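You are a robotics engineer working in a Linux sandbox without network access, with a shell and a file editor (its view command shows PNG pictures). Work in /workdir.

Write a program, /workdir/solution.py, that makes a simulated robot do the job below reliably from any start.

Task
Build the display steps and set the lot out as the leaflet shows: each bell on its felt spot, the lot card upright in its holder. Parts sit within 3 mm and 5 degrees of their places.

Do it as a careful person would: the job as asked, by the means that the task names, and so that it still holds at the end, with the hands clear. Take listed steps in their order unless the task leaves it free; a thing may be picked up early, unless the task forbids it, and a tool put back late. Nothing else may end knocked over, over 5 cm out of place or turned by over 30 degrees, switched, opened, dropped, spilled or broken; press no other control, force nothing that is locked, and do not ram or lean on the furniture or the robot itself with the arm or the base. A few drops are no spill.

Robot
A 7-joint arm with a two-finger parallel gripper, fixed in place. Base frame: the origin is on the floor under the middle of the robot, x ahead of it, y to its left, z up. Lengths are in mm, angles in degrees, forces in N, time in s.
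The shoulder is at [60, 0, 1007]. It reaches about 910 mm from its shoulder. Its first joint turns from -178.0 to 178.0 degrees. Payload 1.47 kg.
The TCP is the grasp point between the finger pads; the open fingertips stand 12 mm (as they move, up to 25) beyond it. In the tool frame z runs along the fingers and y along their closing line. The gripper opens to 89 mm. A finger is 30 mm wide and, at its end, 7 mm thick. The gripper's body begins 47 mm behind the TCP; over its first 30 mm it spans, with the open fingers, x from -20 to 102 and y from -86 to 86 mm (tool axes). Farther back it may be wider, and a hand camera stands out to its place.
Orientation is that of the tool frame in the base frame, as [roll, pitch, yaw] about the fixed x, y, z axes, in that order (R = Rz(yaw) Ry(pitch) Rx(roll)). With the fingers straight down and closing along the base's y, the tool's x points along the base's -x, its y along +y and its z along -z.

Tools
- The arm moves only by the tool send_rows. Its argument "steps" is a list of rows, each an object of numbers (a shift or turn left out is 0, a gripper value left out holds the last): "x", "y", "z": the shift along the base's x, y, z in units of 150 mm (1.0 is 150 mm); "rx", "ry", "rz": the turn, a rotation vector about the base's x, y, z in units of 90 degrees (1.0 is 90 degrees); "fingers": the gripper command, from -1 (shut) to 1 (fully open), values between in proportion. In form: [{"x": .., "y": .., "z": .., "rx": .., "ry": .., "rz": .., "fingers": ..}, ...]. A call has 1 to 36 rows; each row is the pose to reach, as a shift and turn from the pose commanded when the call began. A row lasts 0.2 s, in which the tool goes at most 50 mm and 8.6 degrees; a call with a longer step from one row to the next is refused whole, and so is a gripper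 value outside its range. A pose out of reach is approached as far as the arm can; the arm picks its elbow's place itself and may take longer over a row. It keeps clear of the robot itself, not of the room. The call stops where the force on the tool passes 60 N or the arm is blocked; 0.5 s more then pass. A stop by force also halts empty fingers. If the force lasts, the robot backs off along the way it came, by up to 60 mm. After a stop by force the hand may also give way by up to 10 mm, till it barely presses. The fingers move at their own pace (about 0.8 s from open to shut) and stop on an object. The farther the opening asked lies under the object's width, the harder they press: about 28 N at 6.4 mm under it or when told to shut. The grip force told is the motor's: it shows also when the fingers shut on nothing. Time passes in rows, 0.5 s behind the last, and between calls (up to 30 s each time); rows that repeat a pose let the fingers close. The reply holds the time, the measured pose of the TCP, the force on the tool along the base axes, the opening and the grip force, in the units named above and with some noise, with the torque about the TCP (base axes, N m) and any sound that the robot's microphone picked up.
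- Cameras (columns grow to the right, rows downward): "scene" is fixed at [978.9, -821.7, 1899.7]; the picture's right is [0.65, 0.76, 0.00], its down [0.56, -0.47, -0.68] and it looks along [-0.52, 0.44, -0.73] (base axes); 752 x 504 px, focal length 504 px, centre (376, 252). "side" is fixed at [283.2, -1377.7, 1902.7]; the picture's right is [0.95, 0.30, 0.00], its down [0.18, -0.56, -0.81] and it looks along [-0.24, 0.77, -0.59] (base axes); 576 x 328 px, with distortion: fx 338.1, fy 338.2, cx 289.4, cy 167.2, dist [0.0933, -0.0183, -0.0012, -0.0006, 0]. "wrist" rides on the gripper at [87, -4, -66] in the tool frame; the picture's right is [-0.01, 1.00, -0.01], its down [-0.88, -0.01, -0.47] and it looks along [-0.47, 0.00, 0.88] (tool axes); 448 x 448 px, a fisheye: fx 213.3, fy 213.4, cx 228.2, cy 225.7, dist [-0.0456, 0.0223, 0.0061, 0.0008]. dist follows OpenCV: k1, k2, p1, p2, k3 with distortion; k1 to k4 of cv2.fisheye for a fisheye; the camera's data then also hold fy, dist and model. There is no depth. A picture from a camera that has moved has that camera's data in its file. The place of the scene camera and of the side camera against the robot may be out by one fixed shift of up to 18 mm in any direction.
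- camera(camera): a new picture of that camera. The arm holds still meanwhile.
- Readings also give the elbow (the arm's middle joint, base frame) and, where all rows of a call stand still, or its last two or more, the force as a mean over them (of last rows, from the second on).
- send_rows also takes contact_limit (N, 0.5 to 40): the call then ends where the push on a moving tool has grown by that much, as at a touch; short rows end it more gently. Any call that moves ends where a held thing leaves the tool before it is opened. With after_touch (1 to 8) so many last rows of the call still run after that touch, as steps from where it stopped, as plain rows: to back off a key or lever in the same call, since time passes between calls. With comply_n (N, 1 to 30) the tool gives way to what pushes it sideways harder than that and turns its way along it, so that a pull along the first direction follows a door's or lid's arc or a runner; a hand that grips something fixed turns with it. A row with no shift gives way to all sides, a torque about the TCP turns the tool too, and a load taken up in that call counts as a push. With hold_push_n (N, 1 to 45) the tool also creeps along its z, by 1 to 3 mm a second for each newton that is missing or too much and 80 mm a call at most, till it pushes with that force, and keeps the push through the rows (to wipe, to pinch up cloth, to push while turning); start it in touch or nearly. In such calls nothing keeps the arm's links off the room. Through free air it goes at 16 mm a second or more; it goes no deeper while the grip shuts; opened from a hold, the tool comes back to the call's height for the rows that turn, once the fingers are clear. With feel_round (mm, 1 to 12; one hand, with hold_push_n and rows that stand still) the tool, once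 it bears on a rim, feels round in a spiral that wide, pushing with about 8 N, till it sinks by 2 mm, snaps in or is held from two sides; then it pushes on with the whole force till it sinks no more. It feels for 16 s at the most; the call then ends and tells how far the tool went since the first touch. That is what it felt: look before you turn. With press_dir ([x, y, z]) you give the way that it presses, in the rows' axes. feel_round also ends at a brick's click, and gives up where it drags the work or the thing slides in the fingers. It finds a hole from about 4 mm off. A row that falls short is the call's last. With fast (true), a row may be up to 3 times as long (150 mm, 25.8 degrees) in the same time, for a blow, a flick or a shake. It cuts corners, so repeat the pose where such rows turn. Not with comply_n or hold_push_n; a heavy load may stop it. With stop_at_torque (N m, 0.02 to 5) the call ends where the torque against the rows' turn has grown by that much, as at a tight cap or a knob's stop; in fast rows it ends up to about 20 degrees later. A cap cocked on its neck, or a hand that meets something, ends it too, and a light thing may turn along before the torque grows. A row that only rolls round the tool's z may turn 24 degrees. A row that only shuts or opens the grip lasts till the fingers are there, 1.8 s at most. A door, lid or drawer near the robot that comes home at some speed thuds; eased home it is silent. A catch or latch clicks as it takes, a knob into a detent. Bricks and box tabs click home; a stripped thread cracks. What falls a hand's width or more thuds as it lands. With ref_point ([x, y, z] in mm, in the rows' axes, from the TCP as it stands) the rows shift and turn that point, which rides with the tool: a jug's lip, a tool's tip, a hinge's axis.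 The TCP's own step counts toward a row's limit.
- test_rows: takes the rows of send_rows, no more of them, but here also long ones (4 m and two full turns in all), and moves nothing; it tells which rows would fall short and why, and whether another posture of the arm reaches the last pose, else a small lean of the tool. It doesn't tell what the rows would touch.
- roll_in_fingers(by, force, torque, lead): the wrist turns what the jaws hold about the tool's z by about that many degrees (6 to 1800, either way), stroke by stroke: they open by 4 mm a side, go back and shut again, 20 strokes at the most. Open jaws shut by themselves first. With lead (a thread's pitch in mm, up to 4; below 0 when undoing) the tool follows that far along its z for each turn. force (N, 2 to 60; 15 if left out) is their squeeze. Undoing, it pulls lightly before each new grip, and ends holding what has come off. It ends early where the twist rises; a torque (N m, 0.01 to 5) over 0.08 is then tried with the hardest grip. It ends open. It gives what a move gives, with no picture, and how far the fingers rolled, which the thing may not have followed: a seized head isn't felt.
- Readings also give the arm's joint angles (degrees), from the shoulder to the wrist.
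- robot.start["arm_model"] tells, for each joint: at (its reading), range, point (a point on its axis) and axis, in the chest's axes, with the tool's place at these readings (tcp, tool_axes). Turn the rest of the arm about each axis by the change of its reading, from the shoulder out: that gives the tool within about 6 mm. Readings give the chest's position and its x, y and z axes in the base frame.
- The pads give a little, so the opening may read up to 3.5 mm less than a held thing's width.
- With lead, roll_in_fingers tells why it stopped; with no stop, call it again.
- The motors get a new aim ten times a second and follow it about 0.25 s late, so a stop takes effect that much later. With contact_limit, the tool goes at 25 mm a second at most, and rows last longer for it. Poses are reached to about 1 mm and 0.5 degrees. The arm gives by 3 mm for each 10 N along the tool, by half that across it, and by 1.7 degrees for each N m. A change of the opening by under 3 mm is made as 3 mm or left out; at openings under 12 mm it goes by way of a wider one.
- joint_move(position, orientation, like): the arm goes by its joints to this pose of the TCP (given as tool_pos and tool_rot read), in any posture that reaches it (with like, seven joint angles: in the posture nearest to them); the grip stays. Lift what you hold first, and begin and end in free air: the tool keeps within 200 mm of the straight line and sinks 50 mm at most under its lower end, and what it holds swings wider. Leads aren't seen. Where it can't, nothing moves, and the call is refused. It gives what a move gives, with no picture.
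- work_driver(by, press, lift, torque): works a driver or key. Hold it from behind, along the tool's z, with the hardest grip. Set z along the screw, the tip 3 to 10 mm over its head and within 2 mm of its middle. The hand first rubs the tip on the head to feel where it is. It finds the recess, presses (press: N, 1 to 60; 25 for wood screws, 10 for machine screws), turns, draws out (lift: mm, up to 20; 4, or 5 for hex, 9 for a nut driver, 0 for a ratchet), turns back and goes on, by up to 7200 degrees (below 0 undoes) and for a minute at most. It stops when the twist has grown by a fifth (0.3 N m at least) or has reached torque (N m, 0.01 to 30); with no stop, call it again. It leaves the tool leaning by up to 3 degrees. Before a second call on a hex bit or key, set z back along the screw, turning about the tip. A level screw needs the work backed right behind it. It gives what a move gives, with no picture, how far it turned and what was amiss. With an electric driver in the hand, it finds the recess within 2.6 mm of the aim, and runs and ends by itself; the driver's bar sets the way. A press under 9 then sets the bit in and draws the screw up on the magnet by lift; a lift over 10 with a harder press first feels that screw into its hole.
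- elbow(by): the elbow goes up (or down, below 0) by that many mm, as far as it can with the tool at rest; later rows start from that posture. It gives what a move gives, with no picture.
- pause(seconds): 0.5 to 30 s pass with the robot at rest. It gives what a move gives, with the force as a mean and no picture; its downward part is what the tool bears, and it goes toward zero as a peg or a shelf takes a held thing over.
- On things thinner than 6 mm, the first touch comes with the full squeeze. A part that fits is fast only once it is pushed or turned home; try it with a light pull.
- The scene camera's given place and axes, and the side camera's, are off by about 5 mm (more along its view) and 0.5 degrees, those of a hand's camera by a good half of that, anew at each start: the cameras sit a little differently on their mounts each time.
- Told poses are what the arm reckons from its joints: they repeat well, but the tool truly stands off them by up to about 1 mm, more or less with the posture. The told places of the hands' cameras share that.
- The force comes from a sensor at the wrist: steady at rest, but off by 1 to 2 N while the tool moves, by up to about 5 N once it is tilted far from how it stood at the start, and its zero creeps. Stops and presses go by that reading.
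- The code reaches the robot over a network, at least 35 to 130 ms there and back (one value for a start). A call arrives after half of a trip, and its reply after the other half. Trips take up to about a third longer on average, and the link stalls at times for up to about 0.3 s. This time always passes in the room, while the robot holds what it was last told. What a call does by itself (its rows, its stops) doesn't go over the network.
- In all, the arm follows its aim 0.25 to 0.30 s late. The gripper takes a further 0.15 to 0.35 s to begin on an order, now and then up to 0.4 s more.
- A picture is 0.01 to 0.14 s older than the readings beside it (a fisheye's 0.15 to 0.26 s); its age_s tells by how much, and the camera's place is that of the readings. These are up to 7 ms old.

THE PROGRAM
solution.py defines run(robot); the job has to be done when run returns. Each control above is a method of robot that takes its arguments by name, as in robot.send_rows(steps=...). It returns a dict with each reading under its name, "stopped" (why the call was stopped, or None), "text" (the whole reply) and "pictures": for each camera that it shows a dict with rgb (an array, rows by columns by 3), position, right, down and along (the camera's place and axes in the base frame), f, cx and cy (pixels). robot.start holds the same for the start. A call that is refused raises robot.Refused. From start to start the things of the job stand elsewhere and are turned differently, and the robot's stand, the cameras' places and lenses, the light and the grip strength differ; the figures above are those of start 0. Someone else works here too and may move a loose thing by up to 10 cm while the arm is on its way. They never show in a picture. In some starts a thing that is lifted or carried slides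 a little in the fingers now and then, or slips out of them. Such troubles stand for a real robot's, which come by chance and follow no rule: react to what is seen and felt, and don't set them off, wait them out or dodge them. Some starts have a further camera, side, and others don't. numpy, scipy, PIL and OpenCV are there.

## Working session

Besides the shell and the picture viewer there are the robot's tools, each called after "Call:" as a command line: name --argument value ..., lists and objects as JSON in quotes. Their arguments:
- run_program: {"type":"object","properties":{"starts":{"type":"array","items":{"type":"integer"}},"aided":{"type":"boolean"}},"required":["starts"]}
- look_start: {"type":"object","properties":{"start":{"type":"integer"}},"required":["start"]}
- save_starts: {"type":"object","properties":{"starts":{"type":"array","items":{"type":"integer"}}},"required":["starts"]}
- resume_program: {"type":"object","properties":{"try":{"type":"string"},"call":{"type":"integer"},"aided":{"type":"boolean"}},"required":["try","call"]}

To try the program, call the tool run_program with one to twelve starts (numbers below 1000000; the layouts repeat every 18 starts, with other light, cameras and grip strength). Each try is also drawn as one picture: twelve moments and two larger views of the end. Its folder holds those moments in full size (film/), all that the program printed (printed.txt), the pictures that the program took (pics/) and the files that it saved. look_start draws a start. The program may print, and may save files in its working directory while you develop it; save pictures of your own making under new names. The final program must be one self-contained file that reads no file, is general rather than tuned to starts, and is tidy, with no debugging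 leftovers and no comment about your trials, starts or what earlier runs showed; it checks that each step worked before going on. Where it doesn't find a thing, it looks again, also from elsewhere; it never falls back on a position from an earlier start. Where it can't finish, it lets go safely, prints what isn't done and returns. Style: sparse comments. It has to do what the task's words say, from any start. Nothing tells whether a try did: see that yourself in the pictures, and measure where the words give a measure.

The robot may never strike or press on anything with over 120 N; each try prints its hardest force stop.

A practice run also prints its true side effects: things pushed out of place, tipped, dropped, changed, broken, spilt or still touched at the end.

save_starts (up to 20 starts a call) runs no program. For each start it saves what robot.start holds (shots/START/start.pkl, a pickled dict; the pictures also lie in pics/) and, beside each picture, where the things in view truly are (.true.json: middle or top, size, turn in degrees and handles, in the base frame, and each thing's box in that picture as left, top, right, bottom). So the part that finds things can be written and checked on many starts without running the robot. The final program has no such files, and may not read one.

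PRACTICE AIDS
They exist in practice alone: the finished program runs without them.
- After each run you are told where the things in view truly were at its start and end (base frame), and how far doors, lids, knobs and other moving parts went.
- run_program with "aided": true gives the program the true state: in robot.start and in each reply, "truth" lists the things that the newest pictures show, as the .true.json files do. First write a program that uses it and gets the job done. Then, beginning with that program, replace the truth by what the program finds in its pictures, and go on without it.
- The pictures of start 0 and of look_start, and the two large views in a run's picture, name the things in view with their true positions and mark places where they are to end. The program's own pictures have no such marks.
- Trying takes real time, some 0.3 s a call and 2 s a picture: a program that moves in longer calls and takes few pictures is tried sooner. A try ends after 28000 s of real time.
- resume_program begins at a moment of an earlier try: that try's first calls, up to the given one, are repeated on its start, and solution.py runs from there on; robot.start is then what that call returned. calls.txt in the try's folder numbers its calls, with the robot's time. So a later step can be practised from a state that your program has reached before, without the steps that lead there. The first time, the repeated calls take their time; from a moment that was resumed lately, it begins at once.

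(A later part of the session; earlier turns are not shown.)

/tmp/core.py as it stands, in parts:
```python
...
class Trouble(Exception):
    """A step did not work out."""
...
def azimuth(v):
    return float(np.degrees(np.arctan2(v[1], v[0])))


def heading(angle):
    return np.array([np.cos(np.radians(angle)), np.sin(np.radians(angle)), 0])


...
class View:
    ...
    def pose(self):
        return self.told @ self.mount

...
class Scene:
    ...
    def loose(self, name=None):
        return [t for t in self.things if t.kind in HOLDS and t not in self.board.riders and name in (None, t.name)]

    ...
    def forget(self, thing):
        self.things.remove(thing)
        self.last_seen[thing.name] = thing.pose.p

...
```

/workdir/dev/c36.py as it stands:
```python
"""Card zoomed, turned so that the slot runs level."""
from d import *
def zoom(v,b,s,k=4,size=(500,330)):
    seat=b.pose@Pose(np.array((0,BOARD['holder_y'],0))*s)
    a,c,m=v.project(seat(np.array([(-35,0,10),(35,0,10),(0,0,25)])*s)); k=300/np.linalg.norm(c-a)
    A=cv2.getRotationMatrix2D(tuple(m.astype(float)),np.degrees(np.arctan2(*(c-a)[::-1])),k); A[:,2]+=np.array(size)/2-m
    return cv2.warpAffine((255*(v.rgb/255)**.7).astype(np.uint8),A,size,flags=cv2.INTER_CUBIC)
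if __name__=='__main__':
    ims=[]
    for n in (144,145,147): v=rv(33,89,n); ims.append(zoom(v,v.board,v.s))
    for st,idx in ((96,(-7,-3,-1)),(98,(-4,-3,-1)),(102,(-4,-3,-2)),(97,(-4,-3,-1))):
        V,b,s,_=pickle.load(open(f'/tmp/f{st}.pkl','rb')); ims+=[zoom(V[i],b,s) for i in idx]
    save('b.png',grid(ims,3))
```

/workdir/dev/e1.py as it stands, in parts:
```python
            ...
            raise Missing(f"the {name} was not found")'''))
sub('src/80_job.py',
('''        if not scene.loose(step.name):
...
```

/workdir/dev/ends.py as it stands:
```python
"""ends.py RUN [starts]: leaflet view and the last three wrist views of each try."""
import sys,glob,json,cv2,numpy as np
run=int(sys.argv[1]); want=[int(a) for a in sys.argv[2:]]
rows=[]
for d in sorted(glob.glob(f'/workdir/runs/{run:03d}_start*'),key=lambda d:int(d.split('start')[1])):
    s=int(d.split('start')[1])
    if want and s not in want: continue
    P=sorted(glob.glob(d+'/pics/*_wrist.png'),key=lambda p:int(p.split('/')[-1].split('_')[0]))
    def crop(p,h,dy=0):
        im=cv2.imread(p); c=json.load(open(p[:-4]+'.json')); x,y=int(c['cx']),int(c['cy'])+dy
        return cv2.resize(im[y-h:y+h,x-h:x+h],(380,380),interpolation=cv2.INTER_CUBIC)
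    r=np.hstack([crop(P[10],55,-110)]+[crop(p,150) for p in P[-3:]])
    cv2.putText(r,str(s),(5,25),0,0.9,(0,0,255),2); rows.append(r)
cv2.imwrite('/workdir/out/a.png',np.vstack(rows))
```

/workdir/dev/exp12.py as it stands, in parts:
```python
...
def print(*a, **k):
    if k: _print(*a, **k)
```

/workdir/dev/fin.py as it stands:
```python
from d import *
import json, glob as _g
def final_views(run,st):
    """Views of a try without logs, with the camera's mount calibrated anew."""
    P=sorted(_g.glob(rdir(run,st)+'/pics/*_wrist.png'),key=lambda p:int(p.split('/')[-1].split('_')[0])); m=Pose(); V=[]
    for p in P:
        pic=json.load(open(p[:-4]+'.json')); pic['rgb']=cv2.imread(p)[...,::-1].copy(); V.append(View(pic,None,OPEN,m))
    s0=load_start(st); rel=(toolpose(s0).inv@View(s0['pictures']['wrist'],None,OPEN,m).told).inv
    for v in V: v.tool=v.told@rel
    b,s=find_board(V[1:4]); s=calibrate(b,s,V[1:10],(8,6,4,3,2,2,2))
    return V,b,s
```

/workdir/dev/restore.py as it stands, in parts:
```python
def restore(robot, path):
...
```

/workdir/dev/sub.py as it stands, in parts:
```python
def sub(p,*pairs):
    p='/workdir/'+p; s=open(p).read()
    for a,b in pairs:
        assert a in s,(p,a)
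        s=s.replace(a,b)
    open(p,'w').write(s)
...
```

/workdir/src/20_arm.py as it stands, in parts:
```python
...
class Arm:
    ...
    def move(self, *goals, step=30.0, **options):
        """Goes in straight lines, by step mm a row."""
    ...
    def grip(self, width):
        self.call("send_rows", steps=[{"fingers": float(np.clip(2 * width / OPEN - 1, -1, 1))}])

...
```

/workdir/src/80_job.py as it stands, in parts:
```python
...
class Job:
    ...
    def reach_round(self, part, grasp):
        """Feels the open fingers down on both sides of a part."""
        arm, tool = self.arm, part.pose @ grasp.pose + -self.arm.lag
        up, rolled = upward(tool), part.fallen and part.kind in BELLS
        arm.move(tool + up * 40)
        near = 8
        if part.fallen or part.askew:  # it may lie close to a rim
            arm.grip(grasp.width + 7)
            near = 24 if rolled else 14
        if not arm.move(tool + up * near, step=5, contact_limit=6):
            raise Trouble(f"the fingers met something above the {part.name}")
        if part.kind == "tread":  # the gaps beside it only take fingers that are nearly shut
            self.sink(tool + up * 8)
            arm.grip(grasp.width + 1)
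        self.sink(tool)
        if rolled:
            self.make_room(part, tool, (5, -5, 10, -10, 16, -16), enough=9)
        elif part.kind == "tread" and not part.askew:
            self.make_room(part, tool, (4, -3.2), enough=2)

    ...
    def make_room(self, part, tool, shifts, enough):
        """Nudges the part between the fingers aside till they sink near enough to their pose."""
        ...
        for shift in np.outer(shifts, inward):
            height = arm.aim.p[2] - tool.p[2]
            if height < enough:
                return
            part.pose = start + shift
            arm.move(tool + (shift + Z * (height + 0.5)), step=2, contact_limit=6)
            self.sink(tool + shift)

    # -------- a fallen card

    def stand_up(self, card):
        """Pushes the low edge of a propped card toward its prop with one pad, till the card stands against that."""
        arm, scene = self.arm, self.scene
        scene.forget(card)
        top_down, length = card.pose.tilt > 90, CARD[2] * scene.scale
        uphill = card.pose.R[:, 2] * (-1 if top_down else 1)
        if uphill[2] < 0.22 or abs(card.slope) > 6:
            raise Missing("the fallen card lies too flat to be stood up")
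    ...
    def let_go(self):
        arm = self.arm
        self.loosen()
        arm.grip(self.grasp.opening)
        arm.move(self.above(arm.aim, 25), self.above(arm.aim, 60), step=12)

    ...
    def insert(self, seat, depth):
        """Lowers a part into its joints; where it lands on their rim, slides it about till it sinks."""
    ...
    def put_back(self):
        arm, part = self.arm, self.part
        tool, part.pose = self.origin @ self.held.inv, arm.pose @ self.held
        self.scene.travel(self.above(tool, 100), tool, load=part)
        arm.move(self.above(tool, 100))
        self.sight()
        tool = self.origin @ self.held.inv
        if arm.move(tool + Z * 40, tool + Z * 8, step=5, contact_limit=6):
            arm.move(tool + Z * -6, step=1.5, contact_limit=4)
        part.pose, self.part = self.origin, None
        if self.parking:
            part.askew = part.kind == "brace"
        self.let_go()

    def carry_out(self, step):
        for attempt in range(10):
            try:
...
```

Call:
resume_program --try "049_start117" --call 766

```text
start 117: the program ran to its end; ended at 1223 s after 50 calls; force stops 0; side effects: none; picture: runs/052_start117/film.png
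truly, at the start (base frame, mm): display board middle [528.0, 132.0, 748.0], turned 46.0 degrees; stepped cheek middle [784.0, -62.0, 796.0], turned -145.0 degrees; stepped cheek middle [821.0, -37.0, 796.0], turned -145.0 degrees; slotted brace middle [374.0, 516.0, 764.0], turned 148.0 degrees; display tread middle [263.0, 355.0, 753.0], turned 148.0 degrees; display tread middle [306.0, 416.0, 753.0], turned 148.0 degrees; display tread middle [351.0, 473.0, 753.0], turned 143.0 degrees; brass knob bell middle [777.0, -188.0, 762.0], turned -63.0 degrees; nickel knob bell middle [663.0, -73.0, 762.0], turned -8.0 degrees; copper knob bell middle [615.0, -60.0, 762.0], turned -147.0 degrees; blue enamel bell middle [690.0, -32.0, 770.0], turned -109.0 degrees; red enamel bell middle [674.0, -176.0, 770.0], turned 70.0 degrees; green enamel bell middle [641.0, -112.0, 770.0], turned 134.0 degrees; tall nickel bell middle [728.0, -146.0, 780.0], turned 87.0 degrees; tall copper bell middle [732.0, -76.0, 780.0], turned -139.0 degrees; tall brass bell middle [714.0, -227.0, 780.0], turned -9.0 degrees
truly, at the end (base frame, mm): display board middle [529.0, 132.0, 748.0], turned 46.0 degrees; stepped cheek middle [460.0, 90.0, 794.0], turned 46.0 degrees; stepped cheek middle [569.0, 202.0, 794.0], turned 46.0 degrees; slotted brace middle [466.0, 192.0, 816.0], turned 46.0 degrees; display tread middle [552.0, 110.0, 780.0], turned -134.0 degrees; display tread middle [515.0, 146.0, 812.0], turned 46.0 degrees; display tread middle [478.0, 182.0, 843.0], turned 46.0 degrees; brass knob bell middle [506.0, 86.0, 795.0], turned 75.0 degrees; nickel knob bell middle [653.0, -75.0, 762.0], turned -12.0 degrees; copper knob bell middle [606.0, -59.0, 762.0], turned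 -150.0 degrees; blue enamel bell middle [481.0, 113.0, 845.0], turned -139.0 degrees; red enamel bell middle [514.0, 147.0, 845.0], turned 40.0 degrees; green enamel bell middle [549.0, 180.0, 845.0], turned 45.0 degrees; tall nickel bell middle [444.0, 147.0, 887.0], turned 118.0 degrees; tall copper bell middle [477.0, 181.0, 887.0], turned -109.0 degrees; tall brass bell middle [511.0, 215.0, 887.0], turned 38.0 degrees
swing [-17.  42.  -3.  42.   2.  96.  71.] -> [ -23.42   51.03   19.93   59.73   46.27  135.45 -121.9 ] [ 668.6 -209.2 1053.8] [ 520.02   74.34 1054.81] [-0.72  0.69 -0.08]
 part 2 [-17.  42.  -3.  42.   2.  96.  71.] [-20.  47.   8.  51.  24. 116. -25.] [ 570.  -64. 1055.]
 part 2 [-29.  45.  19.  45.  19. 124. -22.] [ -23.   51.   20.   60.   46.  135. -122.] [ 520.   74. 1055.]
swing [ -25.   52.   24.   60.   43.  134. -122.] -> [ -9.28 -39.45  -0.03 145.38   8.58  53.44 -22.58] [ 520.3   74.7 1044.8] [ 422.42  -36.21 1044.53] [ 0.37  0.06 -0.93]
swing [ -8. -38.  -0. 153.   9.  44. -23.] -> [  9.26 -11.92   0.02 133.71   0.09  36.21  -0.2 ] [421.9 -35.9 989.3] [539.46  78.43 989.53] [ 0.37  0.06 -0.93]
swing [  9. -12.   0. 134.   0.  36.  -0.] -> [ 27.31 -37.76  -0.06 153.42  -9.62  43.71  23.59] [539.   78.4 988.9] [391.7  149.2  989.53] [ 0.37  0.06 -0.93]
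swing [ 27. -38.  -0. 154. -10.  44.  23.] -> [ 20.44 -25.82  -0.24 145.61  -6.64  38.76  15.26] [390.8 148.9 989.4] [454.83 133.78 989.3 ] [ 0.37  0.06 -0.93]
swing [ 20. -26.   0. 146.  -6.  38.  15.] -> [  9.11 -33.39   0.   151.12   0.13  40.27  -0.31] [454.9 133.7 985.3] [439.99  61.25 989.3 ] [ 0.37  0.06 -0.93]
swing [  9. -34.   0. 151.   0.  40.  -0.] -> [ -2.09 -25.73   0.25 145.53   6.84  38.78 -15.71] [439.5  61.4 990.1] [477.2   -2.21 989.3 ] [ 0.37  0.06 -0.93]
placed False
```

```bash
cd /workdir; cat runs/052_start117/log.txt | cut -c1-160; python3 - <<'E'
import cv2,glob,numpy as np
P=sorted(glob.glob('/workdir/runs/052_start117/pics/*_wrist.png'),key=lambda p:int(p.split('/')[-1].split('_')[0]))
print([p.split('/')[-1] for p in P][-12:])
P=P[-9:]
ims=[]
for k,p in enumerate(P[:6]):
    im=cv2.imread(p); im=(255*(im/255)**.7).astype(np.uint8)
    if k<3: im=im[190:360,140:310]
    ims.append(cv2.resize(im,(480,480),interpolation=cv2.INTER_CUBIC))
cv2.imwrite('/workdir/out/a.png',np.vstack([np.hstack(ims[:3]),np.hstack(ims[3:])]))
E
```

```text
1168.4 c5 PRINT swing [-17.  42.  -3.  42.   2.  96.  71.] -> [ -23.42   51.03   19.93   59.73   46.27  135.45 -121.9 ] [ 668.6 -209.2 1053.8] [ 520.02   74.34 
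1168.4 c6 PRINT  part 2 [-17.  42.  -3.  42.   2.  96.  71.] [-20.  47.   8.  51.  24. 116. -25.] [ 570.  -64. 1055.]
1171.7 c7 PRINT  part 2 [-29.  45.  19.  45.  19. 124. -22.] [ -23.   51.   20.   60.   46.  135. -122.] [ 520.   74. 1055.]
1175.7 c10   held v0 brass knob 0.00 [0. 0. 0.] [-0.  0. -0.] w 13.90 lag [ 0.18 -0.44] 
1175.7 c10   confirm v0 board True 0.61 [ 2.02 -4.21  0.  ] -4.41
1181.5 c13 touch brass knob [-0.   0.1  0.3] free
1182.6 c15   held v1 brass knob 0.00 [0. 0. 0.] [-0.  0. -0.] w 13.90 lag [-0.01  0.13] 
1182.6 c15   confirm v1 board True 0.81 [-1.55  4.83  0.14] 4.54
1187.1 c17 touch brass knob [ 0.1 -0.2 20.4] 
1193.8 c21 PRINT swing [ -25.   52.   24.   60.   43.  134. -122.] -> [ -9.28 -39.45  -0.03 145.38   8.58  53.44 -22.58] [ 520.3   74.7 1044.8] [ 422.42  -36.21
1200.0 c26 PRINT swing [ -8. -38.  -0. 153.   9.  44. -23.] -> [  9.26 -11.92   0.02 133.71   0.09  36.21  -0.2 ] [421.9 -35.9 989.3] [539.46  78.43 989.53] [ 0
1204.5 c31 PRINT swing [  9. -12.   0. 134.   0.  36.  -0.] -> [ 27.31 -37.76  -0.06 153.42  -9.62  43.71  23.59] [539.   78.4 988.9] [391.7  149.2  989.53] [ 0
1208.0 c35   confirm v4 board True 0.85 [ 0.61 -0.48 -0.23] -0.13
1208.0 c35   confirm v3 brass knob True 0.51 [ 0.77 -4.94 -0.  ] 0.01
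1208.0 c35 sits3 brass knob False 0.51 [-3. -4. -0.] 0.00
1210.9 c37 PRINT swing [ 27. -38.  -0. 154. -10.  44.  23.] -> [ 20.44 -25.82  -0.24 145.61  -6.64  38.76  15.26] [390.8 148.9 989.4] [454.83 133.78 989.3 ] [ 0
1214.0 c41 PRINT swing [ 20. -26.   0. 146.  -6.  38.  15.] -> [  9.11 -33.39   0.   151.12   0.13  40.27  -0.31] [454.9 133.7 985.3] [439.99  61.25 989.3 ] [ 0
1218.7 c46 PRINT swing [  9. -34.   0. 151.   0.  40.  -0.] -> [ -2.09 -25.73   0.25 145.53   6.84  38.78 -15.71] [439.5  61.4 990.1] [477.2   -2.21 989.3 ] [ 0
1222.5 c50   confirm v7 board True 0.81 [-0.06 -0.21 -0.21] -0.09
1222.5 c50   confirm v5 brass knob False 0.44 [0. 0. 0.] 0.00
1222.5 c50 sits3 brass knob False 0.44 [0. 0. 0.] 0.00
1222.5 c50 PRINT placed False
['823_wrist.png', '832_wrist.png', '837_wrist.png', '847_wrist.png', '852_wrist.png', '857_wrist.png', '863_wrist.png', '867_wrist.png', '873_wrist.png']
```

View /workdir/out/a.png

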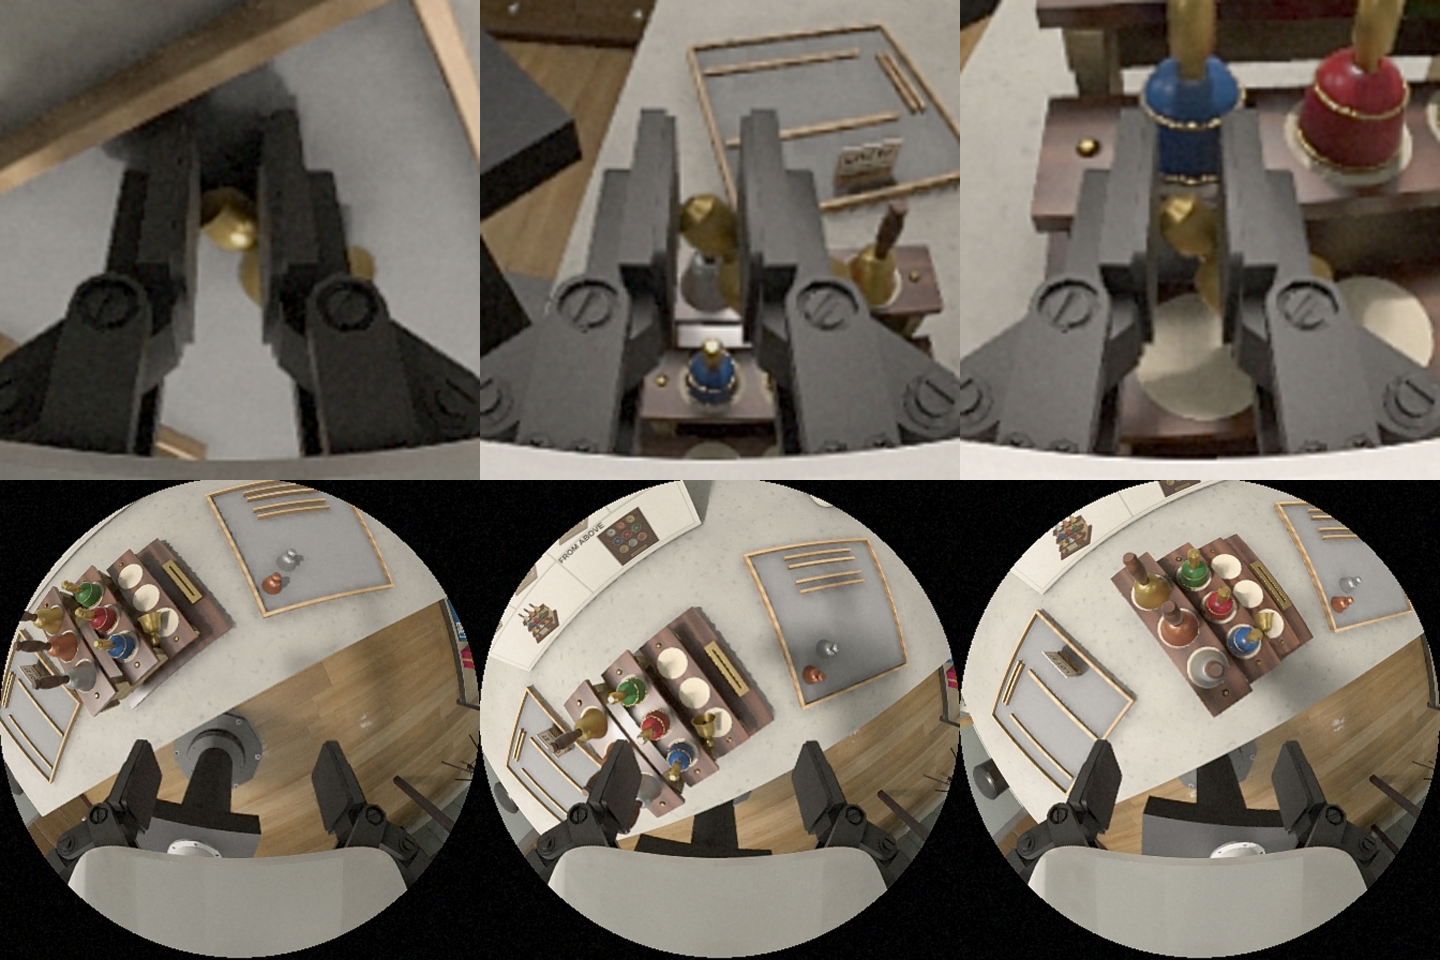

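```bash
cd /workdir; cat > /tmp/e.py <<'E'
import sys; sys.path.insert(0,'/workdir/dev')
from sub import *
sub('src/80_job.py',('''            self.make_room(part, tool, (5, -5, 10, -10, 16, -16), enough=9)
''','''            self.free_handle(part, grasp, tool)
'''),('''    # -------- a fallen card
''','''    def free_handle(self, bell, grasp, tool):
        """Where a rim stops the fingers, nudges a fallen bell's handle aside, or pushes the bell clear by its shoulder."""
        arm = self.arm
        shifts = (4, -4) if bell.kind == "knob" else (5, -5, 10, -10, 16, -16)  # the grip does not straighten a knob
        self.make_room(bell, tool, shifts, enough=12)
        height = arm.aim.p[2] - tool.p[2]
        if height > 12:
            way = heading(azimuth(bell.pose.R[:, 2])) * -35
            arm.move(tool + Z * height, tool + (Z * height + way), step=3, contact_limit=3)
            arm.grip(grasp.opening)
            raise Trouble(f"the {bell.name} had to be pushed clear of a rim")

    # -------- a fallen card
'''))
E
python3 /tmp/e.py; grep -n camera runs/049_start117/calls.txt | sed -n 112,120p; cat > dev/exp19.py <<'E'

def run(robot):
    job = restore(robot, '/workdir/out/s117.pkl'); sc = job.scene
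    step = job.steps[12]; sc.forget(sc.loose('brass knob')[0])
    job.carry_out(step)
    print('placed', step.part is not None)
E
./build.sh "dev/restore.py dev/exp19.py"
```

```text
604:604 843.0 s camera
610:610 852.5 s camera
613:613 855.3 s camera
627:627 874.5 s camera
630:630 877.1 s camera
633:633 879.9 s camera
637:637 907.9 s camera
640:640 910.8 s camera
672:672 959.6 s camera
```

Call:
resume_program --try "049_start117" --call 627

```text
start 117: the program ran to its end; ended at 1065 s after 101 calls; force stops 0; side effects: none; picture: runs/053_start117/film.png
truly, at the start (base frame, mm): display board middle [528.0, 132.0, 748.0], turned 46.0 degrees; stepped cheek middle [784.0, -62.0, 796.0], turned -145.0 degrees; stepped cheek middle [821.0, -37.0, 796.0], turned -145.0 degrees; slotted brace middle [374.0, 516.0, 764.0], turned 148.0 degrees; display tread middle [263.0, 355.0, 753.0], turned 148.0 degrees; display tread middle [306.0, 416.0, 753.0], turned 148.0 degrees; display tread middle [351.0, 473.0, 753.0], turned 143.0 degrees; brass knob bell middle [777.0, -188.0, 762.0], turned -63.0 degrees; nickel knob bell middle [663.0, -73.0, 762.0], turned -8.0 degrees; copper knob bell middle [615.0, -60.0, 762.0], turned -147.0 degrees; blue enamel bell middle [690.0, -32.0, 770.0], turned -109.0 degrees; red enamel bell middle [674.0, -176.0, 770.0], turned 70.0 degrees; green enamel bell middle [641.0, -112.0, 770.0], turned 134.0 degrees; tall nickel bell middle [728.0, -146.0, 780.0], turned 87.0 degrees; tall copper bell middle [732.0, -76.0, 780.0], turned -139.0 degrees; tall brass bell middle [714.0, -227.0, 780.0], turned -9.0 degrees
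truly, at the end (base frame, mm): display board middle [529.0, 132.0, 748.0], turned 46.0 degrees; stepped cheek middle [460.0, 90.0, 794.0], turned 46.0 degrees; stepped cheek middle [569.0, 202.0, 794.0], turned 46.0 degrees; slotted brace middle [466.0, 192.0, 816.0], turned 46.0 degrees; display tread middle [552.0, 110.0, 780.0], turned -134.0 degrees; display tread middle [515.0, 146.0, 812.0], turned 46.0 degrees; display tread middle [478.0, 182.0, 843.0], turned 46.0 degrees; brass knob bell middle [518.0, 76.0, 805.0], turned -94.0 degrees; nickel knob bell middle [663.0, -73.0, 762.0], turned -8.0 degrees; copper knob bell middle [615.0, -60.0, 762.0], turned -147.0 degrees; blue enamel bell middle [481.0, 113.0, 845.0], turned -139.0 degrees; red enamel bell middle [514.0, 147.0, 845.0], turned 40.0 degrees; green enamel bell middle [549.0, 180.0, 845.0], turned 45.0 degrees; tall nickel bell middle [444.0, 147.0, 887.0], turned 118.0 degrees; tall copper bell middle [477.0, 181.0, 887.0], turned -109.0 degrees; tall brass bell middle [511.0, 215.0, 887.0], turned 38.0 degrees
Setting the brass knob: the brass knob had to be pushed clear of a rim.
Setting the brass knob: the part slipped out of the fingers.
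placed True
```

```bash
cd /workdir; cut -c1-150 runs/053_start117/log.txt
```

```text
 885.4 c11 spot v2 knob copper knob 0.80 [616. -61. 741.] 0 nickel knob 0.73 [664. -74. 741.] 0 brass knob 0.70 [ 707. -194.  754.] 104
 912.0 c15   confirm v3 brass knob True 0.86 [ 0.06  0.58 -0.  ] 0.13
 914.8 c18   confirm v4 brass knob True 0.75 [0.11 0.76 0.02] 0.40
 920.6 c22 touch None [ 0.  -0.  19.1] 
 924.2 c25 touch None [-0.   0.2 19. ] 
 928.2 c28 touch None [ 0.3 -0.5 19. ] 
 933.8 c31 PRINT Setting the brass knob: the brass knob had to be pushed clear of a rim.
 948.9 c43 spot v7 knob brass knob 0.75 [ 725. -169.  755.] 104
 975.5 c47   confirm v8 brass knob True 0.85 [ 0.02  0.15 -0.  ] -0.30
 978.2 c50   confirm v9 brass knob True 0.79 [-0.19  0.21  0.01] 0.16
 984.9 c54 touch None [ 0.5 -0.1  8.5] 
 988.2 c57 pick brass knob w 0.36 lean 104 side 180 [0.2 0.1 9.6]
 989.2 c59 STOPPED stopped in row 5: the held thing left the tool; the commanded pose is now the measured one
 991.0 c59 PRINT Setting the brass knob: the part slipped out of the fingers.
1007.0 c72 spot v12 knob brass knob 0.82 [ 710. -179.  741.] 0
1031.9 c76   confirm v13 brass knob True 0.88 [0.08 0.1  0.01] -0.00
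1034.7 c79   confirm v14 brass knob True 0.92 [ 0.13 -0.33  0.01] -0.00
1042.0 c84 pick brass knob w 0.36 lean 0 side 0 [-0.2  0.  -0.1]
1049.8 c90   held v15 brass knob 0.92 [0. 0. 0.] [ 0. -0.  0.] w 12.80 lag [-0.03  0.21] 
1049.8 c90   confirm v15 board True 0.78 [ 1.38 -0.07 -0.03] -0.07
1055.1 c93 touch brass knob [0.3 0.  0. ] free
1056.2 c95   held v16 brass knob 0.92 [ 0. -0.  0.] [ 0. -0.  0.] w 12.80 lag [0.43 0.04] 
1056.2 c95   confirm v16 board True 0.83 [-0.73 -0.14 -0.08] -0.05
1061.0 c97 touch brass knob [ 0.5  0.1 11.3] 
1065.3 c101   confirm v17 board True 0.78 [ 0.22  0.09 -0.07] 0.10
1065.3 c101   confirm v17 brass knob True 0.82 [-0.13 -0.19  0.  ] 0.00
1065.3 c101 sits1 brass knob True 0.82 [-0.2 -0.   0. ] 0.00
1065.3 c101 PRINT placed True
```

Call:
resume_program --try "049_start117" --call 728

```text
start 117: the program ran to its end; ended at 1294 s after 136 calls; force stops 0; side effects: none; picture: runs/054_start117/film.png
truly, at the start (base frame, mm): display board middle [528.0, 132.0, 748.0], turned 46.0 degrees; stepped cheek middle [784.0, -62.0, 796.0], turned -145.0 degrees; stepped cheek middle [821.0, -37.0, 796.0], turned -145.0 degrees; slotted brace middle [374.0, 516.0, 764.0], turned 148.0 degrees; display tread middle [263.0, 355.0, 753.0], turned 148.0 degrees; display tread middle [306.0, 416.0, 753.0], turned 148.0 degrees; display tread middle [351.0, 473.0, 753.0], turned 143.0 degrees; brass knob bell middle [777.0, -188.0, 762.0], turned -63.0 degrees; nickel knob bell middle [663.0, -73.0, 762.0], turned -8.0 degrees; copper knob bell middle [615.0, -60.0, 762.0], turned -147.0 degrees; blue enamel bell middle [690.0, -32.0, 770.0], turned -109.0 degrees; red enamel bell middle [674.0, -176.0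, 770.0], turned 70.0 degrees; green enamel bell middle [641.0, -112.0, 770.0], turned 134.0 degrees; tall nickel bell middle [728.0, -146.0, 780.0], turned 87.0 degrees; tall copper bell middle [732.0, -76.0, 780.0], turned -139.0 degrees; tall brass bell middle [714.0, -227.0, 780.0], turned -9.0 degrees
truly, at the end (base frame, mm): display board middle [529.0, 132.0, 748.0], turned 46.0 degrees; stepped cheek middle [460.0, 90.0, 794.0], turned 46.0 degrees; stepped cheek middle [569.0, 202.0, 794.0], turned 46.0 degrees; slotted brace middle [466.0, 192.0, 816.0], turned 46.0 degrees; display tread middle [552.0, 110.0, 780.0], turned -134.0 degrees; display tread middle [515.0, 146.0, 812.0], turned 46.0 degrees; display tread middle [478.0, 182.0, 843.0], turned 46.0 degrees; brass knob bell middle [518.0, 76.0, 805.0], turned -159.0 degrees; nickel knob bell middle [663.0, -73.0, 762.0], turned -8.0 degrees; copper knob bell middle [615.0, -60.0, 762.0], turned -147.0 degrees; blue enamel bell middle [481.0, 113.0, 845.0], turned -139.0 degrees; red enamel bell middle [514.0, 147.0, 845.0], turned 40.0 degrees; green enamel bell middle [549.0, 180.0, 845.0], turned 45.0 degrees; tall nickel bell middle [444.0, 147.0, 887.0], turned 118.0 degrees; tall copper bell middle [477.0, 181.0, 887.0], turned -109.0 degrees; tall brass bell middle [511.0, 215.0, 887.0], turned 38.0 degrees
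Setting the brass knob: the brass knob had to be pushed clear of a rim.
placed True
```

```bash
cd /workdir; cut -c1-150 runs/054_start117/log.txt
```

```text
1091.8 c11 spot v2 knob copper knob 0.79 [616. -61. 741.] 0 nickel knob 0.75 [664. -74. 741.] 0 brass knob 0.75 [ 702. -185.  755.] 104
1117.5 c15   confirm v3 brass knob True 0.87 [-0.29  0.52 -0.  ] -0.50
1120.2 c18   confirm v4 brass knob True 0.84 [-0.28  0.15  0.01] 0.36
1125.9 c22 touch None [ 0.   0.2 18. ] 
1129.8 c25 touch None [ 0.4 -0.6 18. ] 
1133.6 c28 touch None [-0.1  0.6 18. ] 
1139.2 c31 PRINT Setting the brass knob: the brass knob had to be pushed clear of a rim.
1152.6 c43 spot v7 knob brass knob 0.77 [ 702. -155.  755.] 104
1178.2 c47   confirm v8 brass knob True 0.85 [-0.23  0.16 -0.  ] -0.14
1180.9 c50   confirm v9 brass knob True 0.81 [-0.24  0.05  0.  ] 0.30
1187.8 c54 touch None [0.3 0.3 8.4] 
1191.0 c57 pick brass knob w 0.36 lean 104 side 180 [-0.2  0.3  9.5]
1204.2 c65   held v10 brass knob 0.81 [0. 0. 0.] [ 0.  0. -0.] w 12.80 lag [0.39 0.1 ] 
1204.2 c65   confirm v10 board True 0.64 [ 1.65 -0.89 -0.  ] -0.54
1210.9 c68 touch brass knob [ 0.3 -0.   0.1] free
1212.0 c70   held v11 brass knob 0.81 [ 0. -0.  0.] [0. 0. 0.] w 12.80 lag [ 0.06 -0.  ] 
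1212.0 c70   confirm v11 board True 0.80 [-0.92  1.7   0.06] 0.68
1216.3 c72 touch brass knob [ 0.4 -0.2 16. ] 
1238.9 c90   confirm v14 board True 0.86 [ 0.16 -0.91 -0.21] -0.16
1238.9 c90   confirm v13 brass knob True 0.75 [ 0.05  2.48 -0.01] 0.00
1238.9 c90 sits3 brass knob False 0.75 [ 1.8  1.7 -0. ] 0.00
1253.4 c105   confirm v17 board True 0.81 [ 0.13 -0.   -0.22] -0.07
1253.4 c105   confirm v15 brass knob True 0.86 [ 0.28  2.49 -0.  ] -0.00
1253.4 c105 sits3 brass knob False 0.86 [ 2.   1.5 -0. ] 0.00
1262.6 c111   confirm v18 brass knob True 0.79 [0.34 0.4  0.  ] -0.00
1265.3 c114   confirm v19 brass knob True 0.77 [-0.19 -0.16  0.  ] -0.01
1272.4 c119 pick brass knob w 0.36 lean 0 side 0 [-0.2 -0.   0.3]
1278.4 c125   held v20 brass knob 0.77 [0. 0. 0.] [-0.  0. -0.] w 12.80 lag [ 0.24 -0.06] 
1278.4 c125   confirm v20 board True 0.77 [0.18 0.43 0.02] 0.05
1283.7 c128 touch brass knob [ 0.5  0.1 -0. ] free
1284.8 c130   held v21 brass knob 0.77 [-0.  0. -0.] [-0.  0. -0.] w 12.80 lag [0.44 0.15] 
1284.8 c130   confirm v21 board True 0.83 [-0.47 -0.38  0.01] -0.04
1289.7 c132 touch brass knob [ 0.6  0.4 11.4] 
1294.0 c136   confirm v22 board True 0.81 [0.11 0.1  0.03] 0.03
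1294.0 c136   confirm v22 brass knob True 0.80 [ 0.43 -0.15 -0.  ] -0.01
1294.0 c136 sits1 brass knob True 0.80 [ 0.2 -0.4 -0. ] 0.00
1294.0 c136 PRINT placed True
```

```bash
cd /workdir/dev; python3 c43.py 49 116 118 119 120 121 122 123 124 125; cd ..; python3 dev/ends.py 49 116 118 119 120 121 122 123 124 125
```

```text
116 front 0.93 offset [-0.9 -1.2  0.1] slope -0.3 lean 1.1
118 front 0.94 offset [ 1.8 -0.4  0.4] slope -0.1 lean 2.1
119 front 0.92 offset [ 0.8 -0.7 -0. ] slope -0.3 lean 0.6
120 front 0.93 offset [ 0.8 -0.8 -0.3] slope -0.3 lean 0.7
121 front 0.92 offset [ 1.1 -0.8 -0.2] slope -0.1 lean 0.3
122 front 0.95 offset [ 1.2 -1.2 -0.2] slope 0.1 lean 0.6
123 front 0.90 offset [-0.9 -1.  -0. ] slope 0.2 lean 1.1
124 front 0.92 offset [ 0.4 -0.6  0. ] slope 0.1 lean 0.5
125 front 0.90 offset [ 0.9 -0.3  0.2] slope -0.4 lean 0.6
```

View /workdir/out/a.png

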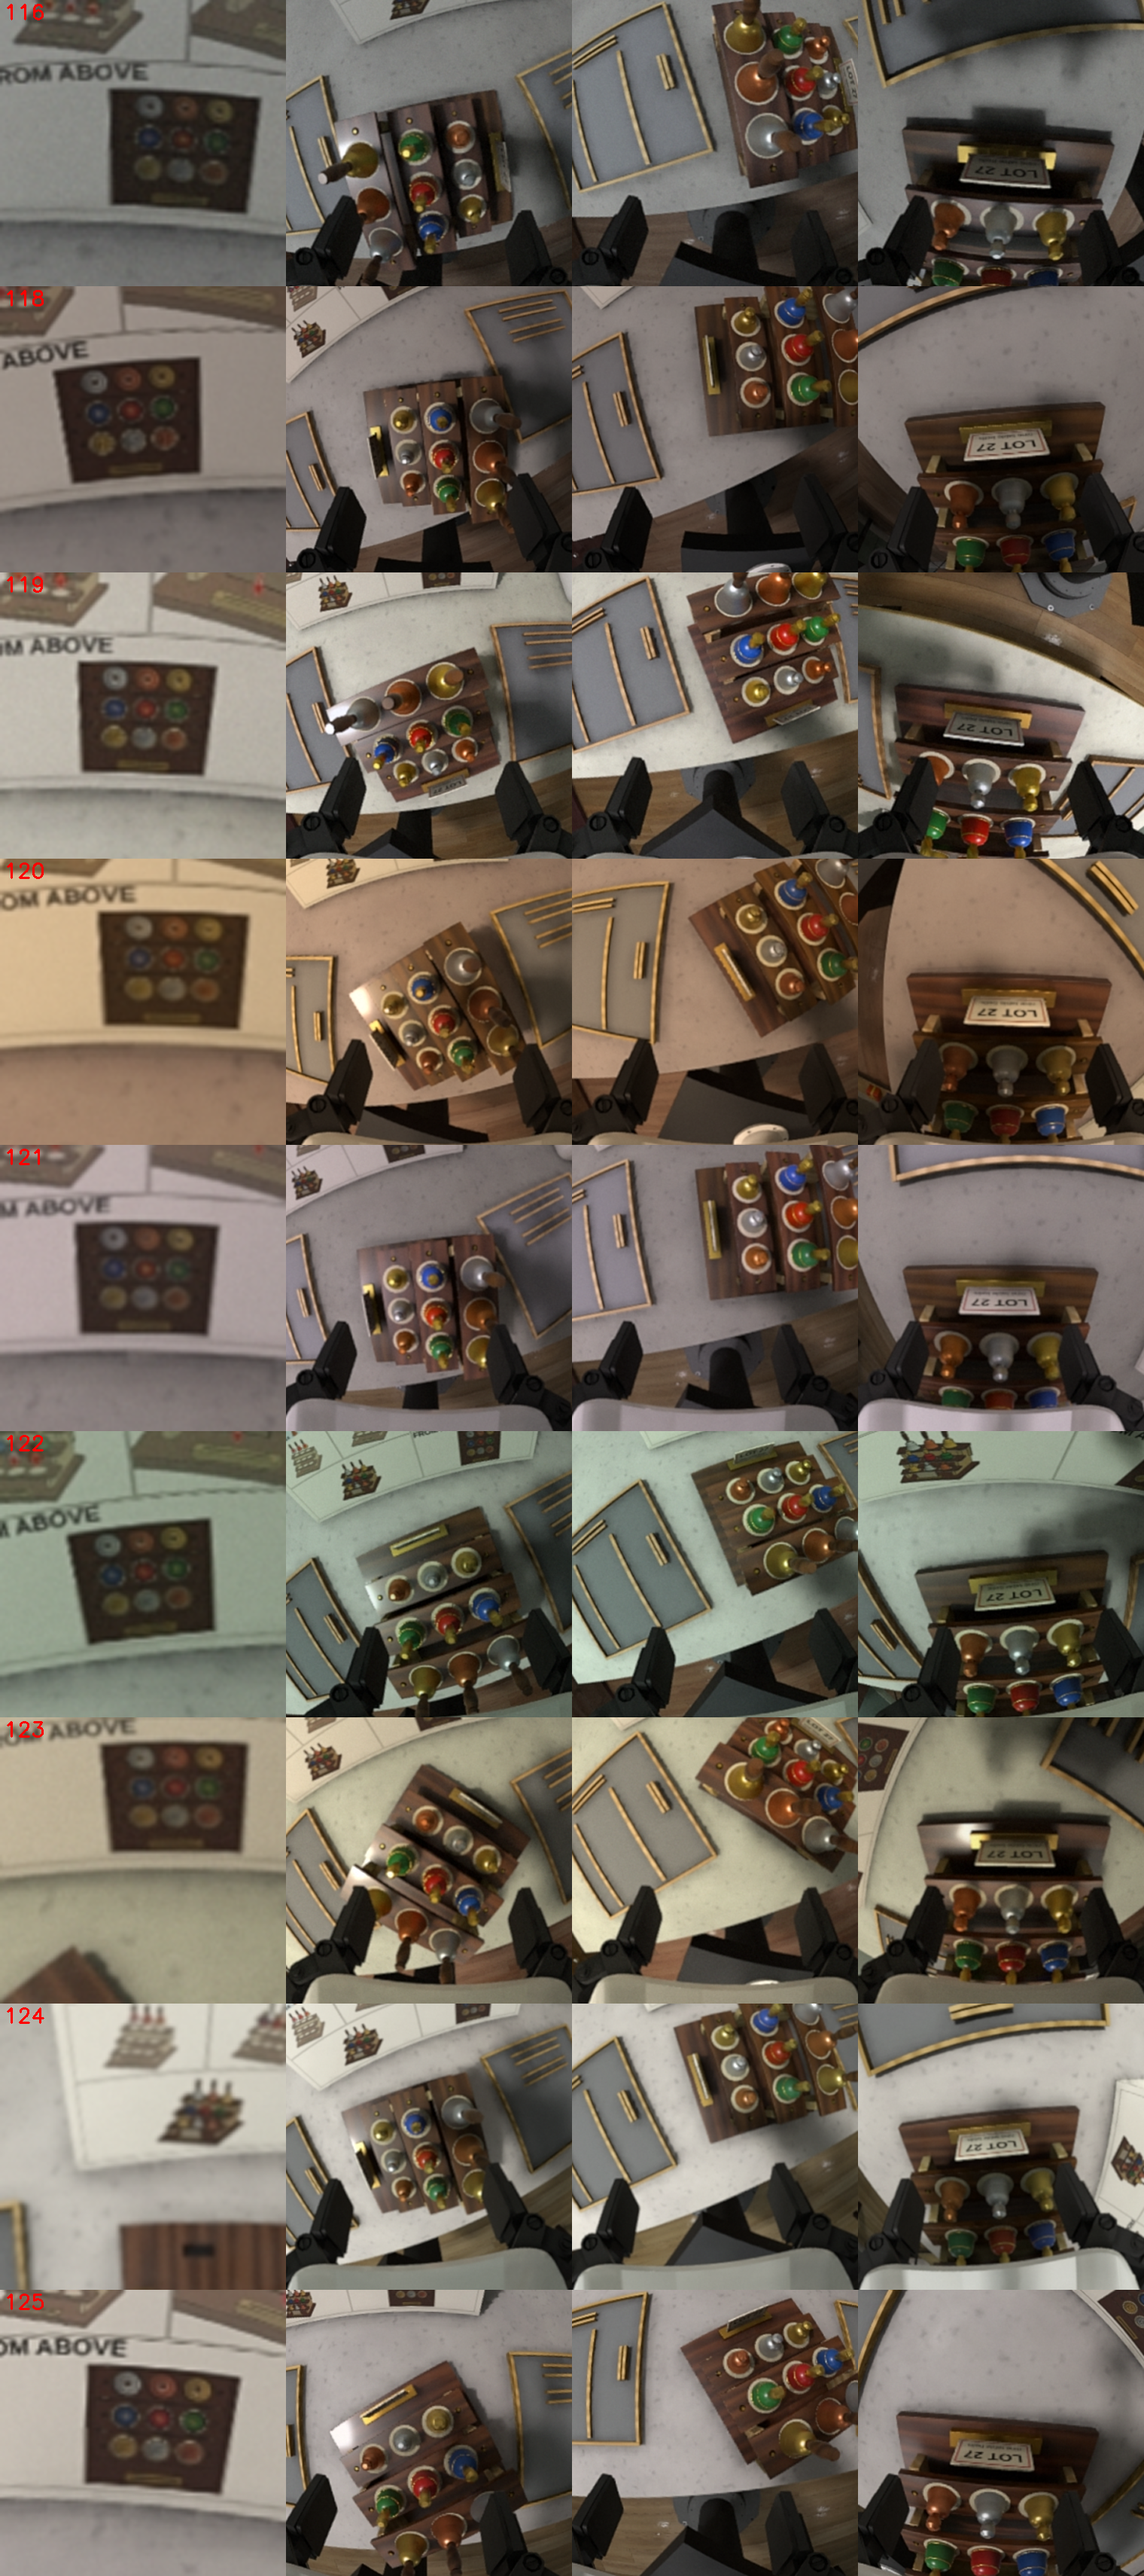

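```bash
cd /workdir; cat dev/ends.py; cat dev/c43.py
```

```text
"""ends.py RUN [starts]: leaflet view and the last three wrist views of each try."""
import sys,glob,json,cv2,numpy as np
run=int(sys.argv[1]); want=[int(a) for a in sys.argv[2:]]
rows=[]
for d in sorted(glob.glob(f'/workdir/runs/{run:03d}_start*'),key=lambda d:int(d.split('start')[1])):
    s=int(d.split('start')[1])
    if want and s not in want: continue
    P=sorted(glob.glob(d+'/pics/*_wrist.png'),key=lambda p:int(p.split('/')[-1].split('_')[0]))
    def crop(p,h,dy=0):
        im=cv2.imread(p); c=json.load(open(p[:-4]+'.json')); x,y=int(c['cx']),int(c['cy'])+dy
        return cv2.resize(im[y-h:y+h,x-h:x+h],(380,380),interpolation=cv2.INTER_CUBIC)
    r=np.hstack([crop(P[10],55,-110)]+[crop(p,150) for p in P[-3:]])
    cv2.putText(r,str(s),(5,25),0,0.9,(0,0,255),2); rows.append(r)
cv2.imwrite('/workdir/out/a.png',np.vstack(rows))
"""c43.py RUN starts...: last edge-on view (cyan upright, red 5 degrees) and last front view of the card, from the pictures alone."""
from fin import *
from c36 import zoom
import sys
from multiprocessing import Pool
run=int(sys.argv[1])
def one(st):
    V,b,s=final_views(run,st); V=V[-30:]
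    rows=[(y+CHEEK_Y,z-TENON) for y,z in zip(DOWELS,STEPS)]
    parts=[("cheek",(x,CHEEK_Y,-TENON)) for x in(-SPAN,SPAN)]+[("tread",(0,y,z)) for y,z in rows]
    parts+=[(kind,(k*52,y,z+9.4)) for (y,z),kind in zip(rows,BELLS) for k in(-1,0,1)]
    b.riders=[Thing(n,shape_of(n,s),b.pose@Pose(np.array(p)*s)) for n,p in parts]; things=[b]+b.riders
    sc=Scene.__new__(Scene); sc.board,sc.things=b,things; sc.follow_board(V[-3]); sc.confirm(b,V[-4:])
    S=lambda:b.pose@Pose(np.array((0,BOARD['holder_y'],0))*s); seat=S()
    E=[v for v in V if np.linalg.norm(seat.inv(v.tool.p)[:2])<16 and abs(seat.inv(v.pose.p)[1])<14 and 95<seat.inv(v.tool.p)[2]<135]
    F=[v for v in V if np.linalg.norm(seat.inv(v.pose.p)[:2]-(0,-100))<10 and seat.inv(v.pose.p)[2]<215]
    if not E or not F: return '%d no card'%st,np.zeros((240,1114,3),np.uint8)
    f=F[-1]; fit(b,[f],FLAT,things,(3,2,2)); seat=S(); c=Thing('card',card_shape(s),seat); sc.lean_of(c,seat,[f],COCKED)
    sup=fit(c,[f],(3,.2,.5,5,8,.2),things,(3,2,2),seat+Z*5); e=seat.inv@c.pose; front=zoom(f,b,s,size=(364,240))
    v=E[-1]; fit(b,[v],FLAT,things,(3,2,2)); seat=S(); eye=seat.inv(v.pose.p); sg=np.sign(eye[0]); ln0=sc.lean_of(c,seat,[v])
    xs=np.arange(-92,58,.2)*sg; ys=np.arange(-18,18,.15); G=np.stack([*np.meshgrid(xs,ys),np.full((len(ys),len(xs)),10*s)],-1)
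    px=v.project(seat(G.reshape(-1,3))).reshape(len(ys),len(xs),2).astype(np.float32)
    im=cv2.remap(v.rgb.astype(np.uint8),px[...,0],px[...,1],cv2.INTER_CUBIC)
    for ln,col in((0,(0,255,255)),(5,(255,0,0)),(-5,(255,0,0))):
        for x in(-35,-20,0,20,35):
            p=np.array((x*s,45*s*np.radians(ln),50*s)); q=eye+(p-eye)*(eye[2]-10*s)/(eye[2]-p[2])
            cv2.circle(im,(int((q[0]*sg+92)/.2),int((q[1]+18)/.15)),2,col,-1)
    cv2.putText(im,str(st),(4,18),0,.6,(255,255,255),2)
    return '%d front %.2f offset %s slope %.1f lean %.1f'%(st,sup,(e(Z*25*s)-Z*25*s).round(1),turn_of(e.R)[1],ln0),np.hstack([im,front])
R=Pool(2).map(one,map(int,sys.argv[2:]))
for t,_ in R: print(t)
ims=[im for _,im in R]; ims+=[ims[0]*0]*(len(ims)%2)
save('b.png',cv2.resize(grid(ims,2),None,fx=.8,fy=.8,interpolation=cv2.INTER_AREA))
```

```bash
cd /workdir; cat > /tmp/e.py <<'E'
import sys; sys.path.insert(0,'/workdir/dev')
from sub import *
sub('src/80_job.py',('''            part.askew = part.kind == "brace"
        self.let_go()
''','''            part.askew = part.kind == "brace"
        elif part.fallen:  # it may roll
            self.scene.forget(part)
        self.let_go()
'''))
E
python3 /tmp/e.py; ./build.sh final; python3 dev/lint.py; grep -n -E "open\(|pickle|truth|[^.]log\(" solution.py; rm -rf out/src_055; cp -r src out/src_055; md5sum solution.py
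```

```text
unused local seen_from focal
1857 lines
877:TINTS = dict(  # log(red / green) and log(blue / green) against white paper
fdad1cfb5996bc65ec05f1f26637a669  solution.py
```

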